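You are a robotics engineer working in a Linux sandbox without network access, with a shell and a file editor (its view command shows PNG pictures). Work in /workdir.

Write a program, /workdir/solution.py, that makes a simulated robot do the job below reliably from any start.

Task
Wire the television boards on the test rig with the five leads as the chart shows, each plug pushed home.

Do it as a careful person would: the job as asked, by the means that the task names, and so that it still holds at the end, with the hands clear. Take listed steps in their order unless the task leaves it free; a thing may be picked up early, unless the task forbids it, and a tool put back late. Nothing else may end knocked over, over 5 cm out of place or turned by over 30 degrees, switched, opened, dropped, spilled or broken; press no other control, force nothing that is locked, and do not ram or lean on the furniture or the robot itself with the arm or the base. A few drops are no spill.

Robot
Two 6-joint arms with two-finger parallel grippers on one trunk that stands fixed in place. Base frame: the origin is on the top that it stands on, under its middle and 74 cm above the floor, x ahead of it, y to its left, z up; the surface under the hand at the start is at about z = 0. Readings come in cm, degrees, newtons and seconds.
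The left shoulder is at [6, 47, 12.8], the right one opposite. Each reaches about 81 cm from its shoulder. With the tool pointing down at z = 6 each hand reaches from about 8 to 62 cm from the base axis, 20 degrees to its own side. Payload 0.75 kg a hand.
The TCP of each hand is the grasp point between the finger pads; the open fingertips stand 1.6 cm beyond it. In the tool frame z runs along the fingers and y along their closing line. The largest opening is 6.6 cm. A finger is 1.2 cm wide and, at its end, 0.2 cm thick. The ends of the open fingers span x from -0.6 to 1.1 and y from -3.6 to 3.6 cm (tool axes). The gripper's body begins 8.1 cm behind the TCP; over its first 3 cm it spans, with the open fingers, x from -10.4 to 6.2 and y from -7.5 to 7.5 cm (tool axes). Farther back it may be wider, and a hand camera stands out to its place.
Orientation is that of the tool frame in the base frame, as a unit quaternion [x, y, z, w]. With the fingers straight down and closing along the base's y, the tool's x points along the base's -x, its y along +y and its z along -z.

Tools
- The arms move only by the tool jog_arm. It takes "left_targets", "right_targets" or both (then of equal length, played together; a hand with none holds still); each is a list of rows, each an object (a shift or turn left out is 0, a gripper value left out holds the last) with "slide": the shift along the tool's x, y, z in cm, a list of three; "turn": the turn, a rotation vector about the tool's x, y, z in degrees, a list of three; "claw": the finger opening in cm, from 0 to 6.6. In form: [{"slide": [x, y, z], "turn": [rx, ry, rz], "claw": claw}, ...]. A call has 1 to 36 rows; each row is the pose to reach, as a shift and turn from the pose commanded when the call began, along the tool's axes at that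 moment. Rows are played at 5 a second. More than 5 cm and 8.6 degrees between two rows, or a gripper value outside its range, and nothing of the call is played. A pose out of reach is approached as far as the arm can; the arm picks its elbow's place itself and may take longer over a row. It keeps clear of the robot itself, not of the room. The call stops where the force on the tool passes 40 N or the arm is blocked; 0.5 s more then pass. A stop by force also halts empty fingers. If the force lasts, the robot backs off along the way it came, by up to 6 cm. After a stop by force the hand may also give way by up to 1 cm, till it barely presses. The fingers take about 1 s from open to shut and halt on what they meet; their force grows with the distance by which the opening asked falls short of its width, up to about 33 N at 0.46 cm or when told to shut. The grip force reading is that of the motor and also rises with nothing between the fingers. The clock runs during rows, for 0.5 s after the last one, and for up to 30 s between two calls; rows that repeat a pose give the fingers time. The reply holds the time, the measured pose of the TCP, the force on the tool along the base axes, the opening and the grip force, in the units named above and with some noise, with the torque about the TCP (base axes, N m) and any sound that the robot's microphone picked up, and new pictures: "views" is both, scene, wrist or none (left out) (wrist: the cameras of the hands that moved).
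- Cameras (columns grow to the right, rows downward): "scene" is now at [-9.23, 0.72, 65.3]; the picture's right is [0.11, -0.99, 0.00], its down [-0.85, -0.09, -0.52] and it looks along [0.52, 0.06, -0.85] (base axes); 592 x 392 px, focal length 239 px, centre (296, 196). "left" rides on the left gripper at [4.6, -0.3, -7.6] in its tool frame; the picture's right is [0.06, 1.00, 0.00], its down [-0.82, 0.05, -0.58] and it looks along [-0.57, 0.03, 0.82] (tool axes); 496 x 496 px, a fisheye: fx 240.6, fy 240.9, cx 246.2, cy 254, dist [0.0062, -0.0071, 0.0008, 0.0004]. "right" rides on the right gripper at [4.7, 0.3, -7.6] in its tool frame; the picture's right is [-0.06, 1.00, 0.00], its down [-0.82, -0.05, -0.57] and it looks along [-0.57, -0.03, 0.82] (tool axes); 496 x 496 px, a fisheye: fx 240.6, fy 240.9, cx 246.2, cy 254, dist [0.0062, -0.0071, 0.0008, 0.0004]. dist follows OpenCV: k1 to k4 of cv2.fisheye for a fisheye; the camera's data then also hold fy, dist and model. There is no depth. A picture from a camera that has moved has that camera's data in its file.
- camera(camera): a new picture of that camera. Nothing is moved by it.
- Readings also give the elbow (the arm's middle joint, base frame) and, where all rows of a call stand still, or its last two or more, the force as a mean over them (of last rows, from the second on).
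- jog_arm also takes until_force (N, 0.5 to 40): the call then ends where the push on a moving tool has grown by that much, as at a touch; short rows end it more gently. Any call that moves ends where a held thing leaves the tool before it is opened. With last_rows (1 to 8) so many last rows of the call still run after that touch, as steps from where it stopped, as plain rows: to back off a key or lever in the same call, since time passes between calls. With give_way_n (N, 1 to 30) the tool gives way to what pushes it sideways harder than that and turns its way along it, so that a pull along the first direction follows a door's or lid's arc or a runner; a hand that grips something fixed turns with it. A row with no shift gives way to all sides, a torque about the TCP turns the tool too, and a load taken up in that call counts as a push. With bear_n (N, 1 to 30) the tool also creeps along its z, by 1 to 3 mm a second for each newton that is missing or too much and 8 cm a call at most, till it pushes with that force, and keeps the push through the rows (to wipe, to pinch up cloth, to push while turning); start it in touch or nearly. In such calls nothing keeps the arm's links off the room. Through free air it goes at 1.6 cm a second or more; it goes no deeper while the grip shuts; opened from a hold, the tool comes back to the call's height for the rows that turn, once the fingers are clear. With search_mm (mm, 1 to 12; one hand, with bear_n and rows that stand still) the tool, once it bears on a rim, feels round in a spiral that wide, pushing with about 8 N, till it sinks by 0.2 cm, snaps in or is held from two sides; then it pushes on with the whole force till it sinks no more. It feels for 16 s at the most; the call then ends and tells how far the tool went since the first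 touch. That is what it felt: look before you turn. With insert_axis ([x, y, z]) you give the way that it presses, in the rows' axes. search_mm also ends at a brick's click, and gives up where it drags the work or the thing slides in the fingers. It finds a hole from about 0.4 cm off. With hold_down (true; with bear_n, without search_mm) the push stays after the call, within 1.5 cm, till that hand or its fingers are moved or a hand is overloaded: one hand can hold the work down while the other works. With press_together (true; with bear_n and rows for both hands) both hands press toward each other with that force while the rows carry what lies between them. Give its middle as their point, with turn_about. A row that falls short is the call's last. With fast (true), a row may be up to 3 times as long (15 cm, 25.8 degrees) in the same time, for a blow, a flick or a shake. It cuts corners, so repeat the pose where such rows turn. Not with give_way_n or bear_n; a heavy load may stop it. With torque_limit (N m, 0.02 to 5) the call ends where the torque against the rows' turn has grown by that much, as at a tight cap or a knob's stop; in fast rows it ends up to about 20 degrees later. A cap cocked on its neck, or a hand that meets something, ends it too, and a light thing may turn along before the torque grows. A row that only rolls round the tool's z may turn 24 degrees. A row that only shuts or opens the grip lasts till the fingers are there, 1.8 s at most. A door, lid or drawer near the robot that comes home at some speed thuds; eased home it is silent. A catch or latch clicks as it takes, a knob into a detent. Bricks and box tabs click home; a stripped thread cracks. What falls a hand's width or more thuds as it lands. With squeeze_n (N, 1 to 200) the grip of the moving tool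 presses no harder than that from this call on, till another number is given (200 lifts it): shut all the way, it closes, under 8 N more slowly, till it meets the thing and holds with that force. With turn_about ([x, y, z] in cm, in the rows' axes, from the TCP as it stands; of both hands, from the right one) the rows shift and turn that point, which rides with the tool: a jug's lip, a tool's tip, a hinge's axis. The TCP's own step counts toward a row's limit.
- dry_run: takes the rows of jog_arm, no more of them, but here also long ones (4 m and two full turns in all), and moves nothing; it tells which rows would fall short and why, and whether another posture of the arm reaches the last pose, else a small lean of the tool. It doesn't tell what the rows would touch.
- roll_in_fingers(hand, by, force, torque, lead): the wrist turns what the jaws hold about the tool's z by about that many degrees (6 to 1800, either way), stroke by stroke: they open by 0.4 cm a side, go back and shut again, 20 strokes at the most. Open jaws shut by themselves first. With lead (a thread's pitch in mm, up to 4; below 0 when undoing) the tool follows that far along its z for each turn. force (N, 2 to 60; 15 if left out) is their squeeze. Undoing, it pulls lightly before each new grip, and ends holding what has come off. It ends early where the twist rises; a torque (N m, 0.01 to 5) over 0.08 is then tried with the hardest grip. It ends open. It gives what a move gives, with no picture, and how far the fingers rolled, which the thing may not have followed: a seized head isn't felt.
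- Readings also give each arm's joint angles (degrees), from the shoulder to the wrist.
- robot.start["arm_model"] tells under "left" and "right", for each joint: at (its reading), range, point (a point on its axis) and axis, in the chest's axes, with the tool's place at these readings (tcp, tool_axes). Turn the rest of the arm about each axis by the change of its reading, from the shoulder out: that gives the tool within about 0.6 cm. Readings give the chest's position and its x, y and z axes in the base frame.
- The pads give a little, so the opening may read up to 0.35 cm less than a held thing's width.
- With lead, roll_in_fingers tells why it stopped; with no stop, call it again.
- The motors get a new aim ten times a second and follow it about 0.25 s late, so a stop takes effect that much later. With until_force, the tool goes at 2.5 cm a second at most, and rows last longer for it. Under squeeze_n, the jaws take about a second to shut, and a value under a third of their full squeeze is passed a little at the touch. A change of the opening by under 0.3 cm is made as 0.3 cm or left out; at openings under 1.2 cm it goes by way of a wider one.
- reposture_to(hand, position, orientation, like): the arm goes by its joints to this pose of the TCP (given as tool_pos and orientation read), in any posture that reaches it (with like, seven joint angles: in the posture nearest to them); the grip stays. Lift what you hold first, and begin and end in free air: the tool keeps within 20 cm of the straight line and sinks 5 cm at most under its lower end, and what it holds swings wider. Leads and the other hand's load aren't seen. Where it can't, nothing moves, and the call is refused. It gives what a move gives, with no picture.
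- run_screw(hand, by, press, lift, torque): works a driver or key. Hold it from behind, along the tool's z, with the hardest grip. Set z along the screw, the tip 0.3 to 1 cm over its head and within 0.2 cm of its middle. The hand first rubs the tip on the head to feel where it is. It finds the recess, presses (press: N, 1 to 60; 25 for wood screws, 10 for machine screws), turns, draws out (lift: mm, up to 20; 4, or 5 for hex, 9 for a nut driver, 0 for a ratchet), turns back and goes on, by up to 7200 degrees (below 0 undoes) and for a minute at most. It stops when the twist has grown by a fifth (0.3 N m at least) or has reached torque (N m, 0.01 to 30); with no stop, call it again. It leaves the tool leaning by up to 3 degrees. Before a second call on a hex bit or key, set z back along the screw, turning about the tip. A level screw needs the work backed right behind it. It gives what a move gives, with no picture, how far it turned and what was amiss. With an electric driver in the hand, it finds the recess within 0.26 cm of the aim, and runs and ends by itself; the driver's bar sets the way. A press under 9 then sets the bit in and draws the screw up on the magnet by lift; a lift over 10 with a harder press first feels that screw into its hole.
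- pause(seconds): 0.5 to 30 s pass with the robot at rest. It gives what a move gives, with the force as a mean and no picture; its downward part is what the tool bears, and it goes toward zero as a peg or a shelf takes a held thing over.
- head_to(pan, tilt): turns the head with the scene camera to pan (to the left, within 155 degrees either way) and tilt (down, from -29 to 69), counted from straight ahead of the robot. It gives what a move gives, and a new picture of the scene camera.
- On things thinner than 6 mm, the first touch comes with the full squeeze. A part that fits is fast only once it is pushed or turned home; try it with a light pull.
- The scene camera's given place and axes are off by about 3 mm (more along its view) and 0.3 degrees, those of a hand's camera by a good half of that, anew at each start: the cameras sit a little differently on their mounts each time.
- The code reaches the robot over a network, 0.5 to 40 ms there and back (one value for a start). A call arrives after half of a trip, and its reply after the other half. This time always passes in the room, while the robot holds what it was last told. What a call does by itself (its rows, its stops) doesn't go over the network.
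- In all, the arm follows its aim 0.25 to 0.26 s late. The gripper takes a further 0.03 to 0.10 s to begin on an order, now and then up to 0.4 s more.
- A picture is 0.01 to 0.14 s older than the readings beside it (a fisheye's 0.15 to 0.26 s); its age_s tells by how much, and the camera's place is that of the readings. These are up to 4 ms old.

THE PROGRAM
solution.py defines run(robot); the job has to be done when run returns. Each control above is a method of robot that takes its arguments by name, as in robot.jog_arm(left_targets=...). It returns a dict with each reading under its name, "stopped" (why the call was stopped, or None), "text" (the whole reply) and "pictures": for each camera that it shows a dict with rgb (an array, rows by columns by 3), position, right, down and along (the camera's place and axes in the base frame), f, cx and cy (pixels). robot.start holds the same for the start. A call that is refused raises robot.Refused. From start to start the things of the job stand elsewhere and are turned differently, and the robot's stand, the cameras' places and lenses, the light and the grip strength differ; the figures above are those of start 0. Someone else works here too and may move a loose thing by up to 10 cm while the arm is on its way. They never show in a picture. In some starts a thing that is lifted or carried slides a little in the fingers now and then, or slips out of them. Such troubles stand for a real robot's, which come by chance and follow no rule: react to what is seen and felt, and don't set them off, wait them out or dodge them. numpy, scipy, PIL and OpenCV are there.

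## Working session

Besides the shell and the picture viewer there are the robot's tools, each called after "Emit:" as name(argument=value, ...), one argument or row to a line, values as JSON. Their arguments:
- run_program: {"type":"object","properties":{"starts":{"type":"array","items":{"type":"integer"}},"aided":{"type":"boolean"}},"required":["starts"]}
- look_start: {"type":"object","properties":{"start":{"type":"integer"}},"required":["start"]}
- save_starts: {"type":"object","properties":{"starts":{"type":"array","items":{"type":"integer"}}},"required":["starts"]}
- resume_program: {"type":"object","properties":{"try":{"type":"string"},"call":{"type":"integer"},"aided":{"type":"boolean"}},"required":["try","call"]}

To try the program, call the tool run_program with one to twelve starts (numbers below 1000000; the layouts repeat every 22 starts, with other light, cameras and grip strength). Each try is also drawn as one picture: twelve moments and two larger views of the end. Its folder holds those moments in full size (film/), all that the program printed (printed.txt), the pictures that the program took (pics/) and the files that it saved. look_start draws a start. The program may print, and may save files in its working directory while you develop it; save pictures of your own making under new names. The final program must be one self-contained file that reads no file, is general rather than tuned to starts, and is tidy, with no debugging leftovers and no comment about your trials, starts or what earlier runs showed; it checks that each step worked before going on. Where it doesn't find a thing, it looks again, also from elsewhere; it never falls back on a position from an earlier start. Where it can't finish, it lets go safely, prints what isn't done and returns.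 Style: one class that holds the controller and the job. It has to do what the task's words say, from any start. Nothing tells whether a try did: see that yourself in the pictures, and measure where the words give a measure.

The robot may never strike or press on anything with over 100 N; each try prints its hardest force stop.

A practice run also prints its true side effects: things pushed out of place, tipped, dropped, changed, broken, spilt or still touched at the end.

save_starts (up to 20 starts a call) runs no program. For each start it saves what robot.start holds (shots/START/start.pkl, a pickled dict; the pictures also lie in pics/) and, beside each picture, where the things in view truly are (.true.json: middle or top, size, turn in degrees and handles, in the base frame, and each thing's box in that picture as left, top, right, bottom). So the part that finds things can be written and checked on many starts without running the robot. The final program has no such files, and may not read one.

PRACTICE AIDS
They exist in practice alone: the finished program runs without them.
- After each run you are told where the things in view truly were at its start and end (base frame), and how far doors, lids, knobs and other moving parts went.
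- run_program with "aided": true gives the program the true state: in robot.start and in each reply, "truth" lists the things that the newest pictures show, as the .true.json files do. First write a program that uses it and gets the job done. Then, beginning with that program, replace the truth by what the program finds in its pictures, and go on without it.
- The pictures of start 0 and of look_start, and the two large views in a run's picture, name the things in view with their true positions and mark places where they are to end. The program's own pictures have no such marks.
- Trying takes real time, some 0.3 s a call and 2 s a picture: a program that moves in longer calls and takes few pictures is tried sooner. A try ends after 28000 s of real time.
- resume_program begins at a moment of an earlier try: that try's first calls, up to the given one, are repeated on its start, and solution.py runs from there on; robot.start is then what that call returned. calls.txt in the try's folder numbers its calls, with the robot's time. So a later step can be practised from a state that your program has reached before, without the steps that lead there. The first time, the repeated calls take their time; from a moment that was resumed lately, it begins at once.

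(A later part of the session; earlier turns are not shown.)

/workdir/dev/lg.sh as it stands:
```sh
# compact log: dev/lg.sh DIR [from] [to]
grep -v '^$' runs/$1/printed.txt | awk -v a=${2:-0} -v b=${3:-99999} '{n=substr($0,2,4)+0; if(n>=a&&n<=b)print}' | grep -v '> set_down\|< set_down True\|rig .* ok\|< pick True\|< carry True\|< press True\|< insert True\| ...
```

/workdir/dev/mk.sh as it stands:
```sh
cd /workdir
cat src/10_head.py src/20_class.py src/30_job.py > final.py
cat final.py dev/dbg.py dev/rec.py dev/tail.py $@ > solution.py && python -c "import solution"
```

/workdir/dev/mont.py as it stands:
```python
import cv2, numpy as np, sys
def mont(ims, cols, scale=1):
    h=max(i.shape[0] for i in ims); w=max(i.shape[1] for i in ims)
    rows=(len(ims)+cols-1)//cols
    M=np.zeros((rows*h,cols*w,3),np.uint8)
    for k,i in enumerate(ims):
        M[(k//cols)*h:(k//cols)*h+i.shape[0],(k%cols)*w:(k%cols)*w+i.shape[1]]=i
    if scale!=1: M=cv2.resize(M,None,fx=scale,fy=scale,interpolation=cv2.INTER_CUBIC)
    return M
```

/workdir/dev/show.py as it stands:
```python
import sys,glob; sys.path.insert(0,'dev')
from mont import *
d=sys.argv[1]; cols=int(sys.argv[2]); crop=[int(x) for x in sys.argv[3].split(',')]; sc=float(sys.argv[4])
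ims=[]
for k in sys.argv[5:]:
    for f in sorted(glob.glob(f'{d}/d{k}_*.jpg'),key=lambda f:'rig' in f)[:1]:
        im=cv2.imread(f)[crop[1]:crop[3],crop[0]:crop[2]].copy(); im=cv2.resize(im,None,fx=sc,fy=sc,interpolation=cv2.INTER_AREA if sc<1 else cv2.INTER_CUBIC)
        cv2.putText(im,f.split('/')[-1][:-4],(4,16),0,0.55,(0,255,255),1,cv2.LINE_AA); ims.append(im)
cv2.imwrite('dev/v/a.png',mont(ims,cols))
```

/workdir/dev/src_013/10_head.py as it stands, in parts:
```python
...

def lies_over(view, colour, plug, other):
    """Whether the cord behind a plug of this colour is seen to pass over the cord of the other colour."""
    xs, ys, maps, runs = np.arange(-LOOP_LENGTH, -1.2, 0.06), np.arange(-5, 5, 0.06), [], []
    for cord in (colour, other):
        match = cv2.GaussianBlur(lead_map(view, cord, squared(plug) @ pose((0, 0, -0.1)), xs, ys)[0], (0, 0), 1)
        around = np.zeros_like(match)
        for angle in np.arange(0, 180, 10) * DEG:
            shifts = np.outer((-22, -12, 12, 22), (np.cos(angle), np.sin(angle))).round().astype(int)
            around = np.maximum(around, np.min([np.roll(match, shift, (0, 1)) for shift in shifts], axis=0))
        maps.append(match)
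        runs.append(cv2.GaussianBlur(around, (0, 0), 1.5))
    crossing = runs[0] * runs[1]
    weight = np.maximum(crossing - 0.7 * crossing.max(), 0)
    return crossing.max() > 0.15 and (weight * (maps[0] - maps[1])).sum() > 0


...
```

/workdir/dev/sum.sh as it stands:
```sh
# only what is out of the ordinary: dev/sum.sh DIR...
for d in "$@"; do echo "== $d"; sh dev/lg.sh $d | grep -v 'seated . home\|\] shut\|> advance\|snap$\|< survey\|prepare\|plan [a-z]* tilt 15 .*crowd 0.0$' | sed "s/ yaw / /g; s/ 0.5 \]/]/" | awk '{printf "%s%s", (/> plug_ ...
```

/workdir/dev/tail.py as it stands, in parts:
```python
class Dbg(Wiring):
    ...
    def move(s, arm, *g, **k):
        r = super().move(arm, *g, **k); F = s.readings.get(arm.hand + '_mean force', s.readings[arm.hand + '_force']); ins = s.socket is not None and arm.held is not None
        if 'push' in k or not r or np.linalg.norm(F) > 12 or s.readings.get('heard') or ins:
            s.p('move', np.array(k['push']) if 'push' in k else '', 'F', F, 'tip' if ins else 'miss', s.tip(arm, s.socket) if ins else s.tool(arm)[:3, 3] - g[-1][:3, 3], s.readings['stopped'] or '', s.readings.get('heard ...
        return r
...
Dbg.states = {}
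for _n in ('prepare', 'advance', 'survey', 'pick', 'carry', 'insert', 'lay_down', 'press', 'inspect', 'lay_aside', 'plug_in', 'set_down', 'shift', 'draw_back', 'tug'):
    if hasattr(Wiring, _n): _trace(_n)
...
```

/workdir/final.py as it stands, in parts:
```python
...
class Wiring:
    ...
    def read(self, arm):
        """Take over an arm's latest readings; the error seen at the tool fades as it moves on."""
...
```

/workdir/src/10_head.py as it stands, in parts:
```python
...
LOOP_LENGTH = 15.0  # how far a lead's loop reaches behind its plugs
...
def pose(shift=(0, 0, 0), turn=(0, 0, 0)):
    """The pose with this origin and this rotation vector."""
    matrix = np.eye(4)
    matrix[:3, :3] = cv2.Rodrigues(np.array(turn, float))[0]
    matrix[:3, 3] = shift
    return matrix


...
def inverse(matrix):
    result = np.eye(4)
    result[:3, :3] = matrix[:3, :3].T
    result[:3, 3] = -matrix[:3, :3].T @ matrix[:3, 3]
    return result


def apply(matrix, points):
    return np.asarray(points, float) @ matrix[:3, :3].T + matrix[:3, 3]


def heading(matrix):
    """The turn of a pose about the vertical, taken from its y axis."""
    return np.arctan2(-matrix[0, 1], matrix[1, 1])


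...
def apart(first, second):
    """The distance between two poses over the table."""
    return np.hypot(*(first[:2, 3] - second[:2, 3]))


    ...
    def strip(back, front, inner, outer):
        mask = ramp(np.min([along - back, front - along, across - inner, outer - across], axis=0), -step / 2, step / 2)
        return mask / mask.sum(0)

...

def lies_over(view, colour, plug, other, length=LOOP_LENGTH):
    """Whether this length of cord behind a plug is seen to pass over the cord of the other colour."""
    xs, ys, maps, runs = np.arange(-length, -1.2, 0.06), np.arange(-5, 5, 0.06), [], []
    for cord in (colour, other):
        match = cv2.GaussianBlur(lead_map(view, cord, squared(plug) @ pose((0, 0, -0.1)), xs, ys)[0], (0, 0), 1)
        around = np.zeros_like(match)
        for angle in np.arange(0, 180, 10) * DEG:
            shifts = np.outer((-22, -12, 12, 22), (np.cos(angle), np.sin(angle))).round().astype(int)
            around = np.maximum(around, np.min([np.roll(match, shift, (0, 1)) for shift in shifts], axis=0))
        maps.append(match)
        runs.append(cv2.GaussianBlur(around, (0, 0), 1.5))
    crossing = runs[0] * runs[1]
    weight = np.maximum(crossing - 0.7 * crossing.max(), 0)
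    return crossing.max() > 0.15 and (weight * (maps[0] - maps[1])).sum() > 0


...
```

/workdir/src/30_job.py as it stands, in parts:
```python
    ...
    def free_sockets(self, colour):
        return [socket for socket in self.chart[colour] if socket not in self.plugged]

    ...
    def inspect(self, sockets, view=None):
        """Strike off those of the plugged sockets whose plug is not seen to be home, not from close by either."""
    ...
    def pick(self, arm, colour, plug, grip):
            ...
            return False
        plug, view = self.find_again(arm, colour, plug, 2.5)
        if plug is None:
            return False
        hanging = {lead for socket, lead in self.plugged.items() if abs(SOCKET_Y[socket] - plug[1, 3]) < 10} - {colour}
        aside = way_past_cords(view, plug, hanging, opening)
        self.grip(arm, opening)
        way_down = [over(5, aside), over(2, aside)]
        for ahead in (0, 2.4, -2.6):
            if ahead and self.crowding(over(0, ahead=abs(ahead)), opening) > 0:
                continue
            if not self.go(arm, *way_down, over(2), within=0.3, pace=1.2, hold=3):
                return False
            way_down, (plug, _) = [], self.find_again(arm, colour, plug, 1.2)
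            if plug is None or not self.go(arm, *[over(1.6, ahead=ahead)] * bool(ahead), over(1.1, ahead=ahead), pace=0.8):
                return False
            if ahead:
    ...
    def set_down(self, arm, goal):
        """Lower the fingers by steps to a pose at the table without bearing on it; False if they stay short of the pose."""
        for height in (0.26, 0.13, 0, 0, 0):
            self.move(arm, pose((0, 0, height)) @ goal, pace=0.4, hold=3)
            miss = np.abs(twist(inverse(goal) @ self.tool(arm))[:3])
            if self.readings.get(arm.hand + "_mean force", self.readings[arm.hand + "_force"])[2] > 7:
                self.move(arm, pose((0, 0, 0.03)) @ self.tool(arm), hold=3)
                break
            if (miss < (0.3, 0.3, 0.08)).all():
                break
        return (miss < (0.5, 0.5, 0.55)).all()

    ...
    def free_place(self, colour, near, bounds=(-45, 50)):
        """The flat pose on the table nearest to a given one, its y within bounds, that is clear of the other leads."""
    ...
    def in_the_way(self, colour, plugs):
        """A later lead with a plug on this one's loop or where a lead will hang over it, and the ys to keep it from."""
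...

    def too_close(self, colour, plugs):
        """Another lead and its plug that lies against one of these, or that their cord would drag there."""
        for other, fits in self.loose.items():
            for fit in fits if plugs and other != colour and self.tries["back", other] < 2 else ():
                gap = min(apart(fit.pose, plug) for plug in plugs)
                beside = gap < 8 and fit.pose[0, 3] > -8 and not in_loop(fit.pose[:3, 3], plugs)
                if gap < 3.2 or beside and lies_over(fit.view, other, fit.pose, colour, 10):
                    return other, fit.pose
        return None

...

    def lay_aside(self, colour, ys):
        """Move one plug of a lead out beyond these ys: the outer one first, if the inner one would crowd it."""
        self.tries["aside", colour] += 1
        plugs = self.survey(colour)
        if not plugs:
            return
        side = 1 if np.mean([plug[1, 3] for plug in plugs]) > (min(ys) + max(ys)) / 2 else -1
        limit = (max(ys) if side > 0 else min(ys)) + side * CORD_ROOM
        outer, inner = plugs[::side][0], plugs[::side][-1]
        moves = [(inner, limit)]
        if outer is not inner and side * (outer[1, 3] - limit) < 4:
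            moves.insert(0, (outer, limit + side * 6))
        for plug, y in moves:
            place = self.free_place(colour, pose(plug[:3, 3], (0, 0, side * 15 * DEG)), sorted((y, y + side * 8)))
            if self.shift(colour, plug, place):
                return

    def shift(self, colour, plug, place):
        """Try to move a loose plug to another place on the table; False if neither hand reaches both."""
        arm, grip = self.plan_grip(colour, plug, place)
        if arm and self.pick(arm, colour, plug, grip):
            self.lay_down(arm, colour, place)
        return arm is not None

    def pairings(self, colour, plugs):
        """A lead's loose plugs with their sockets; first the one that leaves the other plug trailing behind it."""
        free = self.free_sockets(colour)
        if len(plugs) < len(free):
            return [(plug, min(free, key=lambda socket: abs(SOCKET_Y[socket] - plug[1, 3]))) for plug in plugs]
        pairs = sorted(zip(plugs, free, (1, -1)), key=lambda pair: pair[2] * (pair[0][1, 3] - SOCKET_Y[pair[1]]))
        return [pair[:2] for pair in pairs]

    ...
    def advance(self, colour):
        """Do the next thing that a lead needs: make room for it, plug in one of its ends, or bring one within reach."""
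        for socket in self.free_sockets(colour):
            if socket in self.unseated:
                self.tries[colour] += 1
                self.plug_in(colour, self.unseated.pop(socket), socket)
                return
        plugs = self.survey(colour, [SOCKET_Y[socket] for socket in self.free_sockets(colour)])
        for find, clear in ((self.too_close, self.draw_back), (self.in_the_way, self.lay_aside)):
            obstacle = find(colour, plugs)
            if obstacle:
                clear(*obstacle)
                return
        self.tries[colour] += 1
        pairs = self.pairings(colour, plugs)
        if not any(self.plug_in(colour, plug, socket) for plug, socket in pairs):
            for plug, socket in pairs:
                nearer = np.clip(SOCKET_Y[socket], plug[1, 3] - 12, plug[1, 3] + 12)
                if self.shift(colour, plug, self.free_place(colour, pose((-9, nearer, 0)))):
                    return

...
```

View /workdir/dev/v/a.png

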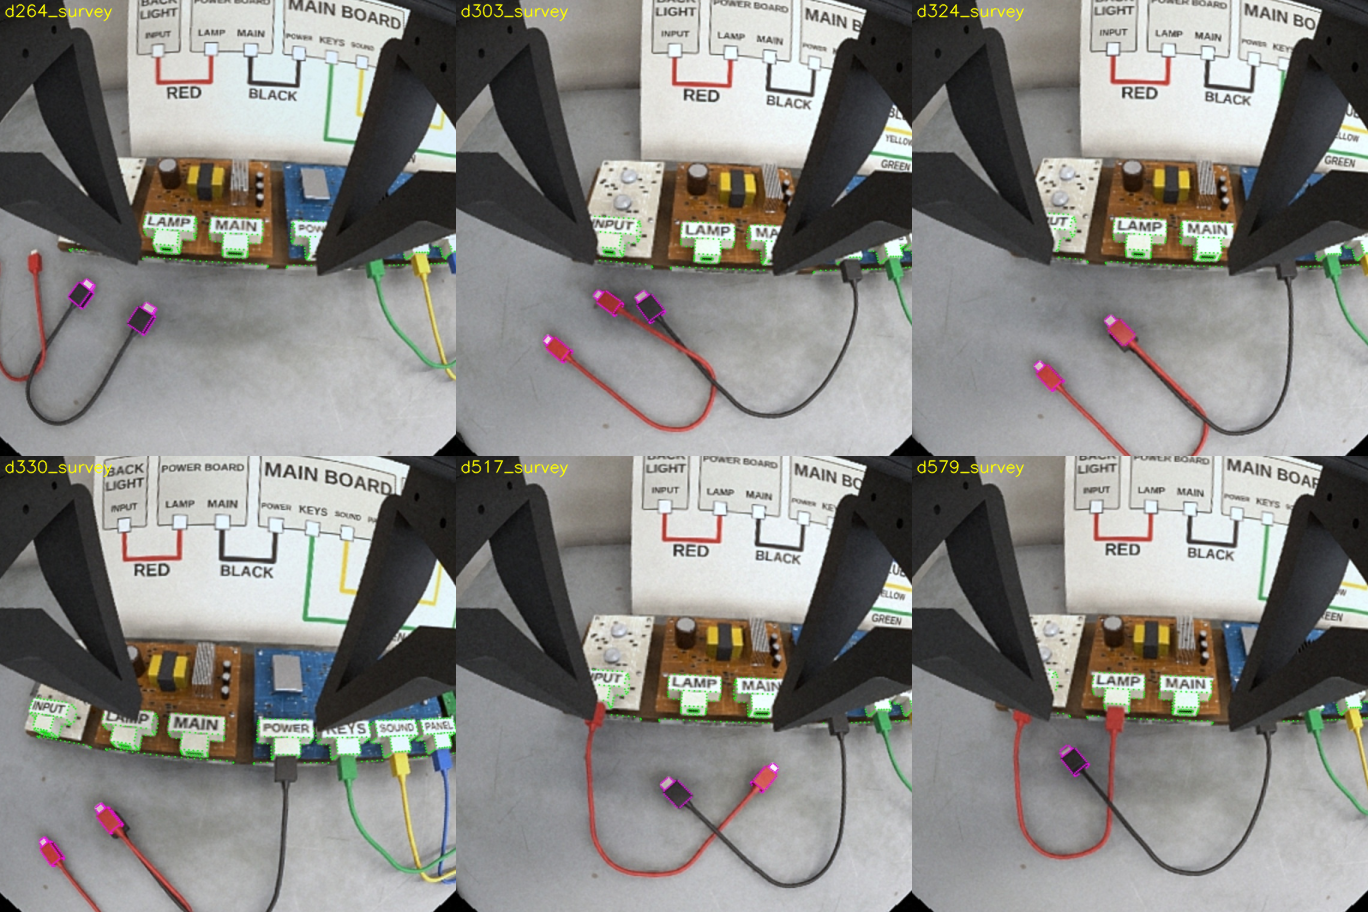

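```bash
cd /workdir && python - <<'E'
p='src/10_head.py'; s=open(p).read()
s=s.replace('''def lies_over(view, colour, plug, other, length=LOOP_LENGTH):
    """Whether this length of cord behind a plug is seen to pass over the cord of the other colour."""
    xs, ys, maps, runs = np.arange(-length, -1.2, 0.06), np.arange(-5, 5, 0.06), [], []''','''def lies_over(view, colour, plug, other):
    """Whether the cord behind a plug of this colour is seen to pass over the cord of the other colour."""
    xs, ys, maps, runs = np.arange(-LOOP_LENGTH, -1.2, 0.06), np.arange(-5, 5, 0.06), [], []''')
open(p,'w').write(s)
p='src/30_job.py'; s=open(p).read()
a=s.index('    def too_close('); b=s.index('    def lay_aside(')
s=s[:a]+s[b:]
s=s.replace('''    def shift(self, colour, plug, place):''','''    def part(self, colour, plugs):
        """Move another lead's plug away that lies against one of these; False if there is none to move."""
        for other, fits in self.loose.items():
            for fit in fits if other != colour and self.tries["part", other] < 2 else ():
                for plug in plugs:
                    if apart(fit.pose, plug) < 3.3:
                        self.tries["part", other] += 1
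                        away = apply(plug, (-3, np.copysign(7, (inverse(plug) @ fit.pose)[1, 3]), 0))
                        return self.shift(other, fit.pose, self.free_place(other, pose(away, (0, 0, heading(fit.pose)))))
        return False

    def shift(self, colour, plug, place):''')
s=s.replace('''        for find, clear in ((self.too_close, self.draw_back), (self.in_the_way, self.lay_aside)):
            obstacle = find(colour, plugs)
            if obstacle:
                clear(*obstacle)
                return
        self.tries[colour] += 1
        pairs = self.pairings(colour, plugs)
''','''        failures = self.tries[colour] - list(self.plugged.values()).count(colour)
        if failures and self.part(colour, plugs):
            return
        obstacle = self.in_the_way(colour, plugs)
        if obstacle:
            self.lay_aside(*obstacle)
            return
        self.tries[colour] += 1
        pairs = self.pairings(colour, plugs)[::-1 if failures % 3 == 2 else 1]
''')
s=s.replace("for ahead in (0, 2.4, -2.6):","for ahead in (0, 2.4, 1.2, -2.6):")
s=s.replace("return (miss < (0.5, 0.5, 0.55)).all()","return (miss < (0.5, 0.5, 0.55)).all()")
open(p,'w').write(s)
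p='dev/tail.py'; s=open(p).read()
s=s.replace("'draw_back', 'tug'","'part', 'tug'")
open(p,'w').write(s)
E
sed -i 's#|> draw_back/#|> part/#' dev/sum.sh; sh dev/mk.sh
# distribution of set-down heights vs. grip quality
python - <<'E'
import glob,re
rows=[]
for d in sorted(glob.glob('/workdir/runs/0[12][0-9]_*')):
    try: L=[l for l in open(d+'/printed.txt') if l.strip()]
    except: continue
    if int(d.split('/')[-1][:3])<16: continue
    again=None; shut=None
    for l in L:
        m=re.search(r'again (ok|TILTED) \[([^]]*)\]',l)
        if m: again=(m[1],float(m[2].split()[2]))
        m=re.search(r'shut 0.0 (\S+) .* at \[([^]]*)\]',l)
        if m: shut=(float(m[1]),float(m[2].split()[2]),again,l[1:4])
        m=re.search(r'held (\w+) .*toe \[([^]]*)\] tilt (\S+)',l)
        if m and shut:
            rows.append((round(shut[1]-shut[2][1],2),shut[2],m[1],m[2],m[3],d[-14:],shut[3])); shut=None
rows.sort(reverse=True)
print(len(rows))
for r in rows[:25]: print(r)
print([r for r in rows[25:] if r[2]=='BAD'])
E
```

```text
258
(2.03, ('ok', 0.43), 'BAD', ' 0.38 -0.    0.46', '15', 's/018_start110', ' 80')
(1.99, ('ok', 0.45), 'ok', '0.3  0.01 0.32', '15', 'uns/016_start7', ' 96')
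(1.82, ('ok', 0.44), 'ok', ' 0.19 -0.01  0.2 ', '15', 'uns/016_start9', '299')
(1.81, ('ok', 0.53), 'ok', '0.36 0.01 0.22', '14', 's/021_start176', '150')
(1.77, ('ok', 0.46), 'ok', ' 0.41 -0.02  0.16', '13', 's/021_start132', '330')
(1.75, ('ok', 0.75), 'ok', '0.47 0.01 0.18', '14', 's/021_start139', '127')
(1.75, ('ok', 0.41), 'ok', ' 0.31 -0.02  0.16', '14', 's/021_start139', '324')
(1.74, ('TILTED', 0.71), 'ok', ' 0.7  -0.03  0.27', '15', 'ns/016_start19', ' 79')
(1.72, ('ok', 0.62), 'ok', ' 0.35 -0.02  0.03', '14', 's/018_start121', '271')
(1.72, ('ok', 0.53), 'ok', '0.42 0.01 0.13', '14', 's/021_start139', ' 92')
(1.71, ('ok', 0.5), 'ok', ' 0.24 -0.02  0.15', '14', 's/021_start132', '368')
(1.7, ('ok', 0.49), 'ok', ' 0.36 -0.    0.18', '16', 'ns/016_start17', ' 91')
(1.69, ('ok', 0.59), 'ok', '0.32 0.01 0.08', '14', 'uns/017_start3', '399')
(1.68, ('ok', 0.61), 'ok', ' 0.34 -0.02  0.09', '15', 'ns/016_start19', '264')
(1.68, ('ok', 0.55), 'ok', ' 0.07 -0.02  0.14', '15', 's/018_start110', '393')
(1.67, ('ok', 0.62), 'ok', ' 0.57 -0.    0.1 ', '13', 's/021_start139', '284')
(1.66, ('ok', 0.63), 'ok', ' 0.39 -0.    0.02', '13', 's/018_start114', '347')
(1.66, ('ok', 0.62), 'ok', ' 0.6  -0.    0.01', '13', 'uns/017_start3', '244')
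(1.66, ('ok', 0.53), 'ok', ' 0.28 -0.01  0.03', '14', 'ns/016_start18', '279')
(1.66, ('ok', 0.47), 'ok', ' 0.15 -0.01  0.1 ', '14', 'uns/017_start3', '366')
(1.65, ('ok', 0.59), 'ok', ' 0.53 -0.01  0.06', '13', 's/018_start111', '285')
(1.65, ('TILTED', 0.71), 'ok', ' 0.52 -0.01  0.16', '17', 'ns/017_start19', ' 81')
(1.64, ('ok', 0.59), 'ok', '0.08 0.01 0.06', '16', 'uns/016_start8', ' 45')
(1.64, ('ok', 0.56), 'ok', ' 0.43 -0.01 -0.01', '13', 's/021_start132', '268')
(1.63, ('ok', 0.64), 'ok', ' 0.42 -0.    0.01', '14', 's/018_start111', '122')
[(1.52, ('ok', 0.51), 'BAD', ' 0.87 -0.01  0.01', '15', 's/018_start110', '148'), (1.46, ('ok', 0.47), 'BAD', ' 0.26 -0.01  0.  ', '-13', 'ns/017_start10', '291'), (1.46, ('ok', 0.45), 'BAD', ' 0.2  -0.01  0.01', '-10', 'ns/016_start18', '113'), (1.42, ('ok', 0.52), 'BAD', ' 0.21 -0.02  0.01', '-11', 'ns/017_start19', '395'), (1.19, ('TILTED', 3.11), 'BAD', '0.07 0.   0.1 ', '-12', 's/021_start154', '140')]
```

```bash
cd /workdir && sed -i 's/return (miss < (0.5, 0.5, 0.55)).all()/return (miss < (0.5, 0.5, 0.43)).all()/' src/30_job.py && sh dev/mk.sh && cat > dev/odd.sh <<'E'
# only the unusual plug_in lines
sh dev/sum.sh "$@" | grep -v '^\[ *[0-9]*\] > plug_in [a-z]* \[[^]]*\] [-0-9.]* [0-9]  ;\[ *[0-9]*\] < plug_in True$' | sed 's/;\[ *[0-9]*\] < shift True//g; s/;\[ *[0-9]*\] rig [a-z]* BAD[^;]*//g; s/;\[ *[0-9]*\] > lay_down/; lay_down/g' | cut -c1-${W:-700}
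E
```

```text
(no output)
```

Emit:
run_program(
  starts=[198,220,242,264,286,6600],
  aided=true,
)

```text
start 198: the program ran to its end; ended at 610 s after 463 calls; force stops 0; side effects: none; picture: runs/022_start198/film.png
truly, at the start (base frame, cm): red lead middle [18.8, 29.3, 0.3]; red plug middle [24.3, 36.0, 0.5], turned -60.0 degrees; red plug middle [27.3, 31.1, 0.5], turned -58.0 degrees; black lead middle [19.0, 26.0, 0.5]; black plug middle [27.7, 24.6, 0.5], turned -120.0 degrees; black plug middle [25.0, 20.1, 0.5], turned -111.0 degrees; blue lead middle [18.8, -20.1, 0.4]; blue plug middle [24.4, -12.9, 0.5], turned -56.0 degrees; blue plug middle [27.3, -18.5, 0.5], turned -56.0 degrees; yellow lead middle [15.5, -27.6, 0.4]; yellow plug middle [26.4, -25.9, 0.5], turned -111.0 degrees; yellow plug middle [21.5, -35.9, 0.5], turned -110.0 degrees; green lead middle [13.5, 5.2, 0.2]; green plug middle [25.7, 10.7, 0.5], turned -108.0 degrees; green plug middle [20.1, -6.5, 0.5], turned -108.0 degrees; wiring chart middle [55.4, 9.3, 11.5], turned -89.0 degrees
truly, at the end (base frame, cm): red lead middle [22.8, 24.9, 2.9]; red plug middle [30.9, 29.0, 4.0], turned -90.0 degrees; red plug middle [30.9, 20.7, 3.9], turned -90.0 degrees; black lead middle [22.8, 11.2, 3.0]; black plug middle [30.9, 14.8, 4.0], turned -90.0 degrees; black plug middle [31.0, 7.5, 4.0], turned -90.0 degrees; blue lead middle [22.9, -11.3, 2.5]; blue plug middle [30.9, -8.1, 4.0], turned -90.0 degrees; blue plug middle [30.9, -14.4, 4.0], turned -90.0 degrees; yellow lead middle [22.6, -11.8, 2.4]; yellow plug middle [30.9, -2.9, 4.0], turned -90.0 degrees; yellow plug middle [30.9, -20.6, 4.0], turned -91.0 degrees; green lead middle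 [23.1, -12.1, 3.1]; green plug middle [30.9, 2.3, 4.0], turned -90.0 degrees; green plug middle [30.9, -26.4, 4.0], turned -91.0 degrees; wiring chart middle [55.4, 9.3, 11.5], turned -89.0 degrees
  -0.05  0.01] yaw 1.0 roll 0.8 pitch -0.9
[455]  rig right ok 150 0.96 [-0.06  0.02 -0.06] [-0.06  0.24  0.19] at [ -2.83 -16.94  10.12]
[455]  seated 7 home 42 0.84 [-0.02 -0.03  0.02] yaw 1.3 roll 0.8 pitch -2.4
[455]  seated 8 home 31 0.94 [-0.   -0.07 -0.03] yaw -2.6 roll -2.2 pitch -1.1
[460]  rig right ok 103 0.95 [-0.02 -0.15 -0.14] [-0.38  0.35  0.1 ] at [ -2.48 -29.22  10.11]
[460]  seated 9 home 33 1.0 [ 0.01  0.03 -0.02] yaw -0.3 roll 0.6 pitch -2.8
All five leads are plugged home.

start 220: the program ran to its end; ended at 582 s after 434 calls; force stops 0; side effects: none; picture: runs/022_start220/film.png
truly, at the start (base frame, cm): red lead middle [18.8, 29.3, 0.3]; red plug middle [24.3, 36.0, 0.5], turned -60.0 degrees; red plug middle [27.3, 31.1, 0.5], turned -58.0 degrees; black lead middle [19.0, 26.1, 0.5]; black plug middle [27.7, 24.6, 0.5], turned -120.0 degrees; black plug middle [25.0, 20.1, 0.5], turned -111.0 degrees; blue lead middle [18.9, -20.1, 0.4]; blue plug middle [24.4, -12.9, 0.5], turned -56.0 degrees; blue plug middle [27.3, -18.5, 0.5], turned -56.0 degrees; yellow lead middle [15.5, -27.6, 0.4]; yellow plug middle [26.4, -25.9, 0.5], turned -111.0 degrees; yellow plug middle [21.5, -35.8, 0.5], turned -110.0 degrees; green lead middle [13.5, 5.2, 0.2]; green plug middle [25.7, 10.7, 0.5], turned -108.0 degrees; green plug middle [20.1, -6.5, 0.5], turned -108.0 degrees; wiring chart middle [55.4, 9.3, 11.5], turned -89.0 degrees
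truly, at the end (base frame, cm): red lead middle [22.9, 24.9, 2.8]; red plug middle [30.9, 29.0, 3.9], turned -90.0 degrees; red plug middle [30.9, 20.7, 4.0], turned -90.0 degrees; black lead middle [22.8, 11.2, 2.9]; black plug middle [31.0, 14.8, 4.0], turned -90.0 degrees; black plug middle [31.0, 7.5, 4.0], turned -90.0 degrees; blue lead middle [22.9, -11.2, 2.5]; blue plug middle [30.9, -8.1, 4.0], turned -90.0 degrees; blue plug middle [30.9, -14.4, 4.0], turned -90.0 degrees; yellow lead middle [22.6, -11.9, 2.5]; yellow plug middle [30.9, -2.9, 4.0], turned -90.0 degrees; yellow plug middle [30.9, -20.6, 4.0], turned -91.0 degrees; green lead middle [23.1, -12.1, 3.1]; green plug middle [30.9, 2.3, 4.0], turned -90.0 degrees; green plug middle [30.9, -26.4, 4.0], turned -91.0 degrees; wiring chart middle [55.4, 9.3, 11.5], turned -89.0 degrees
.   -0.04  0.01] yaw 0.3 roll 1.3 pitch -1.1
[426]  rig right ok 151 0.96 [-0.05 -0.03 -0.1 ] [-0.11  0.2   0.13] at [ -2.62 -17.06   9.87]
[426]  seated 7 home 40 0.93 [-0.   -0.02  0.  ] yaw 1.3 roll 2.4 pitch -0.5
[426]  seated 8 home 33 1.0 [ 0.01 -0.06 -0.02] yaw -0.9 roll 0.7 pitch -1.5
[431]  rig right ok 103 0.95 [-0.02 -0.11 -0.11] [-0.32  0.34  0.08] at [ -2.53 -29.15   9.99]
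[431]  seated 9 home 41 0.89 [-0.   -0.01  0.  ] yaw 1.0 roll 2.8 pitch -2.0
All five leads are plugged home.

start 242: the program ran to its end; ended at 573 s after 432 calls; force stops 0; side effects: none; picture: runs/022_start242/film.png
truly, at the start (base frame, cm): red lead middle [18.8, 29.3, 0.3]; red plug middle [24.3, 36.0, 0.5], turned -60.0 degrees; red plug middle [27.3, 31.1, 0.5], turned -58.0 degrees; black lead middle [19.0, 26.0, 0.5]; black plug middle [27.7, 24.6, 0.5], turned -120.0 degrees; black plug middle [25.0, 20.1, 0.5], turned -111.0 degrees; blue lead middle [18.8, -20.1, 0.4]; blue plug middle [24.4, -12.9, 0.5], turned -56.0 degrees; blue plug middle [27.3, -18.5, 0.5], turned -56.0 degrees; yellow lead middle [15.5, -27.6, 0.4]; yellow plug middle [26.4, -25.9, 0.5], turned -111.0 degrees; yellow plug middle [21.5, -35.9, 0.5], turned -110.0 degrees; green lead middle [13.5, 5.2, 0.2]; green plug middle [25.7, 10.7, 0.5], turned -108.0 degrees; green plug middle [20.1, -6.5, 0.5], turned -108.0 degrees; wiring chart middle [55.4, 9.3, 11.5], turned -89.0 degrees
truly, at the end (base frame, cm): red lead middle [22.8, 24.9, 3.0]; red plug middle [30.9, 29.0, 4.0], turned -91.0 degrees; red plug middle [31.0, 20.7, 4.0], turned -90.0 degrees; black lead middle [22.8, 11.2, 3.3]; black plug middle [30.9, 14.8, 4.0], turned -90.0 degrees; black plug middle [30.9, 7.5, 4.0], turned -90.0 degrees; blue lead middle [22.8, -11.2, 2.8]; blue plug middle [30.9, -8.1, 4.0], turned -90.0 degrees; blue plug middle [30.9, -14.4, 4.0], turned -91.0 degrees; yellow lead middle [22.6, -11.8, 2.6]; yellow plug middle [30.9, -2.9, 3.9], turned -90.0 degrees; yellow plug middle [30.9, -20.6, 3.9], turned -90.0 degrees; green lead middle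 [23.0, -12.1, 3.3]; green plug middle [30.9, 2.3, 4.0], turned -90.0 degrees; green plug middle [30.9, -26.4, 4.0], turned -90.0 degrees; wiring chart middle [55.4, 9.3, 11.5], turned -89.0 degrees
0.02 -0.04 -0.01] yaw 0.1 roll 0.7 pitch -1.0
[424]  rig right ok 145 0.96 [-0.04 -0.03 -0.07] [-0.06  0.17  0.04] at [ -2.56 -17.42  10.14]
[424]  seated 7 home 37 1.0 [0.01 0.03 0.01] yaw -0.9 roll -0.1 pitch -2.5
[424]  seated 8 home 40 0.87 [-0.05 -0.02  0.01] yaw -3.0 roll -3.4 pitch -0.2
[429]  rig right ok 99 0.97 [-0.02 -0.11 -0.1 ] [-0.31  0.2   0.11] at [ -2.23 -29.36   9.77]
[429]  seated 9 home 41 0.89 [-0.    0.01  0.  ] yaw 1.7 roll 2.6 pitch -1.6
All five leads are plugged home.

start 264: the program ran to its end; ended at 575 s after 428 calls; force stops 0; side effects: none; picture: runs/022_start264/film.png
truly, at the start (base frame, cm): red lead middle [18.8, 29.3, 0.3]; red plug middle [24.3, 36.0, 0.5], turned -60.0 degrees; red plug middle [27.3, 31.1, 0.5], turned -58.0 degrees; black lead middle [19.0, 26.0, 0.5]; black plug middle [27.7, 24.6, 0.5], turned -120.0 degrees; black plug middle [25.0, 20.1, 0.5], turned -111.0 degrees; blue lead middle [18.8, -20.1, 0.4]; blue plug middle [24.4, -12.9, 0.5], turned -56.0 degrees; blue plug middle [27.3, -18.5, 0.5], turned -56.0 degrees; yellow lead middle [15.5, -27.6, 0.4]; yellow plug middle [26.4, -25.9, 0.5], turned -111.0 degrees; yellow plug middle [21.5, -35.9, 0.5], turned -110.0 degrees; green lead middle [13.5, 5.2, 0.2]; green plug middle [25.7, 10.7, 0.5], turned -108.0 degrees; green plug middle [20.1, -6.5, 0.5], turned -108.0 degrees; wiring chart middle [55.4, 9.3, 11.5], turned -89.0 degrees
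truly, at the end (base frame, cm): red lead middle [22.8, 24.9, 3.3]; red plug middle [31.0, 29.0, 4.0], turned -90.0 degrees; red plug middle [30.9, 20.7, 4.0], turned -90.0 degrees; black lead middle [22.8, 11.2, 3.2]; black plug middle [30.9, 14.8, 4.0], turned -90.0 degrees; black plug middle [31.0, 7.5, 4.0], turned -90.0 degrees; blue lead middle [22.9, -11.2, 2.6]; blue plug middle [30.9, -8.1, 4.0], turned -90.0 degrees; blue plug middle [30.9, -14.4, 4.0], turned -90.0 degrees; yellow lead middle [22.6, -11.9, 2.6]; yellow plug middle [30.9, -2.9, 4.0], turned -90.0 degrees; yellow plug middle [30.9, -20.6, 4.0], turned -91.0 degrees; green lead middle [23.0, -12.1, 3.1]; green plug middle [30.9, 2.3, 3.9], turned -90.0 degrees; green plug middle [30.9, -26.4, 4.0], turned -91.0 degrees; wiring chart middle [55.4, 9.3, 11.5], turned -89.0 degrees
 0.   -0.04  0.01] yaw 0.5 roll 0.8 pitch -1.1
[420]  rig right ok 147 0.95 [-0.03 -0.01 -0.11] [0.01 0.17 0.16] at [ -2.55 -17.06   9.76]
[420]  seated 7 home 28 0.76 [-0.04 -0.04  0.04] yaw 1.3 roll 1.6 pitch -0.6
[420]  seated 8 home 30 0.91 [ 0.02 -0.07 -0.01] yaw -0.3 roll 0.1 pitch -2.5
[425]  rig right ok 106 0.95 [-0.02 -0.11 -0.12] [-0.28  0.33  0.01] at [ -2.38 -29.15  10.13]
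[425]  seated 9 home 39 0.85 [-0.01 -0.   -0.  ] yaw 1.1 roll 2.9 pitch -1.7
All five leads are plugged home.

start 286: the program ran to its end; ended at 567 s after 421 calls; force stops 0; side effects: none; picture: runs/022_start286/film.png
truly, at the start (base frame, cm): red lead middle [18.8, 29.3, 0.3]; red plug middle [24.3, 36.0, 0.5], turned -60.0 degrees; red plug middle [27.3, 31.1, 0.5], turned -58.0 degrees; black lead middle [19.0, 26.0, 0.5]; black plug middle [27.7, 24.6, 0.5], turned -120.0 degrees; black plug middle [25.0, 20.1, 0.5], turned -111.0 degrees; blue lead middle [18.8, -20.1, 0.4]; blue plug middle [24.4, -12.9, 0.5], turned -56.0 degrees; blue plug middle [27.3, -18.5, 0.5], turned -56.0 degrees; yellow lead middle [15.5, -27.6, 0.4]; yellow plug middle [26.4, -25.9, 0.5], turned -111.0 degrees; yellow plug middle [21.5, -35.9, 0.5], turned -110.0 degrees; green lead middle [13.5, 5.2, 0.2]; green plug middle [25.7, 10.7, 0.5], turned -108.0 degrees; green plug middle [20.1, -6.5, 0.5], turned -108.0 degrees; wiring chart middle [55.4, 9.3, 11.5], turned -89.0 degrees
truly, at the end (base frame, cm): red lead middle [22.8, 24.8, 3.0]; red plug middle [30.9, 29.0, 4.0], turned -90.0 degrees; red plug middle [31.0, 20.7, 4.0], turned -90.0 degrees; black lead middle [22.8, 11.2, 3.0]; black plug middle [30.9, 14.8, 4.0], turned -90.0 degrees; black plug middle [31.0, 7.5, 4.0], turned -90.0 degrees; blue lead middle [22.9, -11.3, 2.5]; blue plug middle [30.9, -8.1, 4.0], turned -90.0 degrees; blue plug middle [30.9, -14.4, 4.0], turned -90.0 degrees; yellow lead middle [22.6, -11.9, 2.5]; yellow plug middle [30.9, -2.9, 4.0], turned -90.0 degrees; yellow plug middle [30.9, -20.6, 4.0], turned -90.0 degrees; green lead middle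 [23.1, -12.1, 3.1]; green plug middle [30.9, 2.3, 4.0], turned -90.0 degrees; green plug middle [30.9, -26.4, 4.0], turned -91.0 degrees; wiring chart middle [55.4, 9.3, 11.5], turned -89.0 degrees
1 -0.04 -0.02] yaw 0.7 roll 0.9 pitch -0.6
[413]  rig right ok 157 0.96 [-0.06 -0.01 -0.08] [-0.02  0.13  0.05] at [ -2.55 -17.24   9.96]
[413]  seated 7 home 41 0.82 [-0.02 -0.04  0.02] yaw 1.1 roll 0.9 pitch -0.6
[413]  seated 8 home 30 0.91 [ 0.01 -0.06 -0.01] yaw -2.0 roll -0.5 pitch -1.0
[418]  rig right ok 115 0.97 [ 0.   -0.08 -0.11] [-0.28  0.24  0.06] at [ -2.45 -29.3   10.01]
[418]  seated 9 home 38 0.83 [-0.02 -0.    0.01] yaw 1.2 roll 2.5 pitch -0.9
All five leads are plugged home.

start 6600: the program ran to its end; ended at 554 s after 419 calls; force stops 0; side effects: none; picture: runs/022_start6600/film.png
truly, at the start (base frame, cm): red lead middle [18.8, 29.3, 0.3]; red plug middle [24.3, 36.0, 0.5], turned -60.0 degrees; red plug middle [27.3, 31.1, 0.5], turned -58.0 degrees; black lead middle [19.0, 26.0, 0.5]; black plug middle [27.7, 24.6, 0.5], turned -120.0 degrees; black plug middle [25.0, 20.1, 0.5], turned -111.0 degrees; blue lead middle [18.8, -20.1, 0.4]; blue plug middle [24.4, -12.9, 0.5], turned -56.0 degrees; blue plug middle [27.3, -18.5, 0.5], turned -56.0 degrees; yellow lead middle [15.5, -27.6, 0.4]; yellow plug middle [26.4, -25.9, 0.5], turned -111.0 degrees; yellow plug middle [21.5, -35.9, 0.5], turned -110.0 degrees; green lead middle [13.5, 5.2, 0.2]; green plug middle [25.7, 10.7, 0.5], turned -108.0 degrees; green plug middle [20.1, -6.5, 0.5], turned -108.0 degrees; wiring chart middle [55.4, 9.3, 11.5], turned -89.0 degrees
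truly, at the end (base frame, cm): red lead middle [22.9, 24.9, 2.7]; red plug middle [30.9, 29.0, 3.9], turned -90.0 degrees; red plug middle [30.9, 20.7, 3.9], turned -90.0 degrees; black lead middle [22.8, 11.2, 3.0]; black plug middle [30.9, 14.8, 4.0], turned -90.0 degrees; black plug middle [31.0, 7.5, 4.0], turned -90.0 degrees; blue lead middle [22.9, -11.2, 2.5]; blue plug middle [30.9, -8.1, 4.0], turned -90.0 degrees; blue plug middle [30.9, -14.4, 4.0], turned -90.0 degrees; yellow lead middle [22.6, -11.8, 2.3]; yellow plug middle [30.9, -3.0, 4.0], turned -90.0 degrees; yellow plug middle [30.9, -20.6, 3.9], turned -90.0 degrees; green lead middle [23.1, -12.1, 3.0]; green plug middle [30.9, 2.3, 4.0], turned -90.0 degrees; green plug middle [30.9, -26.4, 4.0], turned -91.0 degrees; wiring chart middle [55.4, 9.3, 11.5], turned -89.0 degrees
   -0.05  0.  ] yaw 0.6 roll 1.2 pitch -0.6
[411]  rig right ok 148 0.96 [-0.04  0.01 -0.08] [-0.22  0.2   0.09] at [ -2.57 -17.1    9.97]
[411]  seated 7 home 42 0.84 [-0.   -0.03  0.01] yaw 0.9 roll 0.5 pitch -1.5
[411]  seated 8 home 31 0.94 [-0.02 -0.05 -0.03] yaw -2.4 roll -1.0 pitch -0.3
[416]  rig right ok 97 0.94 [-0.02 -0.1  -0.12] [-0.32  0.21  0.08] at [ -2.53 -29.33   9.91]
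[416]  seated 9 home 33 1.0 [ 0.01  0.02 -0.02] yaw -0.5 roll 0.2 pitch -1.2
All five leads are plugged home.
```

```bash
cd /workdir && sh dev/odd.sh 022_start198 022_start220 022_start242 022_start264 022_start286 022_start6600 | grep -v 'lay_aside green'
```

```text
== 022_start198

[114] > plug_in yellow [ -3.11 -16.96] -23.3 5  ;[115] plan right tilt 15 slack 23.3 11.0 crowd 0.57  ;[117] again TILTED [ -3.27 -16.84 0.99] -24.9 roll 9.2 pitch -24.3  ;[121] again TILTED [ -3.24 -16.87 0.92] -24.9 roll 10.2 pitch -24.1  ;[146] < plug_in True
[233] > plug_in green [-8.63 2.24] 53.3 4  ;[261] move [21. 0. -3.86] F [-18.18, -0.56, 1.48] tip [ 0.6 -0.01 -0.06] stopped in row 4 (left hand): the arm was blocked; the commanded pose is now the measured one   ;[262] < press FAILED  ;The green plug did not snap into socket 5.  ;[280] < plug_in True
[400] > plug_in red [-7.64 35.8] 53.6 0  ;[434] < plug_in True  ;All five leads are plugged home.
== 022_start220

[117] > plug_in yellow [ -3.15 -16.97] -20.1 5  ;[118] plan right tilt 15 slack 23.5 11.0 crowd 0.57  ;[120] again TILTED [ -3.24 -16.81 0.89] -23.9 roll 7.8 pitch -24.3  ;[123] again TILTED [ -3.25 -16.8 0.89] -24.7 roll 9.3 pitch -24.3  ;[146] < plug_in True
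[372] > plug_in red [-7.64 35.85] 52.5 0  ;[405] < plug_in True  ;All five leads are plugged home.
== 022_start242

[ 73] > plug_in blue [ -2.99 -19.02] -16.3 7  ;[ 88] held SLID 25 1.0 d [ 0.44 -0.01 -0.23] [-0.1 -3.73 0.02] toe [-0.01 0. 0.18] tilt 12 w 1.59  ;[104] < plug_in True
[112] > plug_in yellow [ -3.35 -17.41] -29.7 5  ;[113] plan right tilt 15 slack 23.1 10.9 crowd 0.07  ;[115] again TILTED [ -3.25 -17.41 0.59] -30.3 roll 13.5 pitch -26.5  ;[119] again TILTED [ -3.45 -17.26 0.9 ] -30.7 roll 12.5 pitch -27.5  ;[146] < plug_in True
[373] > plug_in red [-7.66 35.13] 52.3 0  ;[403] < plug_in True  ;All five leads are plugged home.
== 022_start264

[105] > plug_in yellow [ -3.2 -17.23] -25.3 5  ;[106] plan right tilt 15 slack 23.3 11.0 crowd 0.41  ;[108] again TILTED [ -3.14 -17.24 0.62] -25.8 roll 6.6 pitch -23.6  ;[111] again TILTED [ -3.27 -17.12 0.8 ] -27.1 roll 8.9 pitch -23.5  ;[136] < plug_in True
[178] > plug_in green [-12.19 2.42] 14.6 9  ;[194] held SLID 24 1.0 d [ 0.12 -0.02 -0.21] [-0.08 -9.83 0.22] toe [0.22 0.01 0.07] tilt 4 w 1.3  ;[208] < plug_in True
[366] > plug_in red [-7.61 35.55] 54.1 0  ;[399] < plug_in True  ;All five leads are plugged home.
== 022_start286

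[108] > plug_in yellow [ -3.12 -17.18] -22.9 5  ;[109] plan right tilt 5 slack 22.8 9.3 crowd 0.28  ;[111] again TILTED [ -3.26 -17. 1.02] -26.7 roll 7.7 pitch -24.4  ;[115] again TILTED [ -3.19 -17.04 0.81] -26.1 roll 8.9 pitch -22.9  ;[139] < plug_in True
[290] > plug_in black [-6.26 20.63] 42.5 2  ;[302] move F [-1.88, 0.6, 12.05] miss [0.01 0.03 0.14]   ;[321] < plug_in True
[363] > plug_in red [-7.68 35.8] 52.1 0  ;[373] move F [-1.86, 1.23, 12.2] miss [0.04 0.02 0.12]   ;[392] < plug_in True  ;All five leads are plugged home.
== 022_start6600

[108] > plug_in yellow [ -3.1 -16.72] -25.4 5  ;[109] plan right tilt 15 slack 22.8 11.0 crowd 0.57  ;[111] again TILTED [ -2.94 -16.84 0.51] -22.9 roll 10.8 pitch -23.6  ;[114] again TILTED [ -3.2 -16.69 0.94] -23.4 roll 9.7 pitch -25.2  ;[138] < plug_in True
[361] > plug_in red [-7.65 35.43] 52.1 0  ;[390] < plug_in True  ;All five leads are plugged home.
```

```bash
cd /workdir && sh dev/lg.sh 022_start6600 64 140 | cut -c1-140; ls runs/022_start6600/d0[6-9]* runs/022_start6600/d1[0-2]* | sed 's/.*\///' | tr '\n' ' '; python dev/show.py runs/022_start6600 3 120,140,880,900 0.6 069 072 075 108 111 114
```

```text
[ 64] seated 6 home 38 1.0 [ 0.02 -0.04 0.02] yaw -0.2 roll 0.2 pitch -1.2
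[ 64] < plug_in True
[ 64] > advance blue
[ 70] < survey ['[ -2.92 -19.03 0.5 ] yaw -15.7']
[ 70] > plug_in blue [ -2.92 -19.03 0.5 ] yaw -15.7 7
[ 71] plan right tilt 15 slack 25.5 21.0 crowd 0.0
[ 83] shut 0.0 1.58 32.8 F [-0.2, -0.5, 5.3] at [ -3.02 -18.89 1.98]
[ 96] move [21. 0. -2.29] F [-16.75, 2.18, -4.83] tip [0.73 0. 0.03] snap
[100] seated 7 home 38 1.0 [ 0.01 -0.03 0.02] yaw 0.0 roll -0.2 pitch -1.6
[100] < plug_in True
[100] > advance yellow
[108] < survey ['[ -3.1 -16.72 0.5 ] yaw -25.4', '[-11.77 -31.23 0.5 ] yaw -49.0']
[108] > plug_in yellow [ -3.1 -16.72 0.5 ] yaw -25.4 5
[109] plan right tilt 15 slack 22.8 11.0 crowd 0.57
[111] again TILTED [ -2.94 -16.84 0.51] yaw -22.9 roll 10.8 pitch -23.6
[114] again TILTED [ -3.2 -16.69 0.94] yaw -23.4 roll 9.7 pitch -25.2
[119] shut 0.0 1.28 33.2 F [2.7, 2.9, -0.3] at [ -2.87 -17.19 2. ]
[134] move [21. 0. 0.76] F [-16.56, 6.83, -4.77] tip [0.67 0.06 0.04] snap
[138] seated 5 home 33 0.97 [-0.03 -0.03 0.01] yaw 0.3 roll 0.1 pitch 1.3
[138] < plug_in True
[138] > advance yellow
d064_plug_in.jpg d070_survey.jpg d073_pick.jpg d076_pick.jpg d087_insert.jpg d089_insert.jpg d100_plug_in.jpg d105_survey.jpg d108_survey.jpg d111_pick.jpg d114_pick.jpg d123_insert.jpg d126_insert.jpg 
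```

View /workdir/dev/v/a.png

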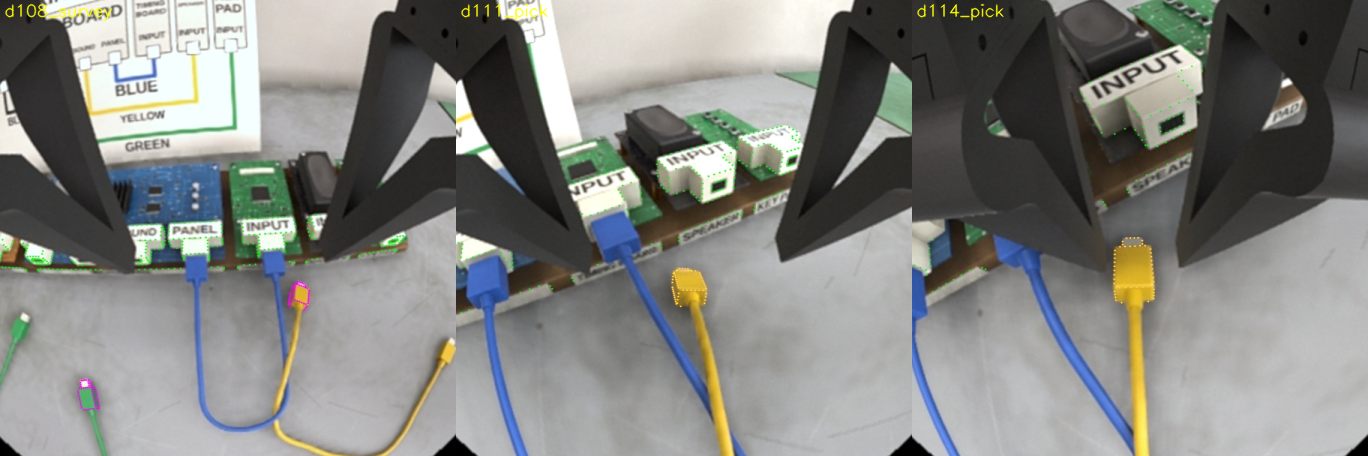

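```bash
cd /workdir && cat > dev/x5.py <<'E'
# harness: stop after yellow; variant chosen by the start's picture hash
import zlib
_run = run
def _wire(s, most):
    for colour in ('blue', 'yellow'):
        while s.free_sockets(colour) and s.tries[colour] < 7:
            s.advance(colour)
    s.inspect(sorted(s.plugged)); s.p('PLUGGED', s.plugged); raise SystemError
Dbg.wire = _wire
_adv = Dbg.advance
def _advance(s, colour):
    if colour == 'blue' and len(s.plugged) == 1 and not getattr(s, 'forced', 0):
        s.forced = 1
        if VARIANT == 'A': s.tries['blue'] += 1
        else: s.spoil = 1
    return _adv(s, colour)
Dbg.advance = _advance
_sd = Dbg.set_down
def _set_down(s, arm, goal):
    if getattr(s, 'spoil', 0):
        s.spoil = 0; s.p('SPOILT')
        _sd(s, arm, goal @ pose((0.7, -0.35, 0))); return False
    return _sd(s, arm, goal)
Dbg.set_down = _set_down
def run(robot):
    try: _run(robot)
    except SystemError: pass
E
echo "VARIANT='A'" > dev/va.py; echo "VARIANT='B'" > dev/vb.py; sh dev/mk.sh dev/x5.py dev/va.py
```

```text
(no output)
```

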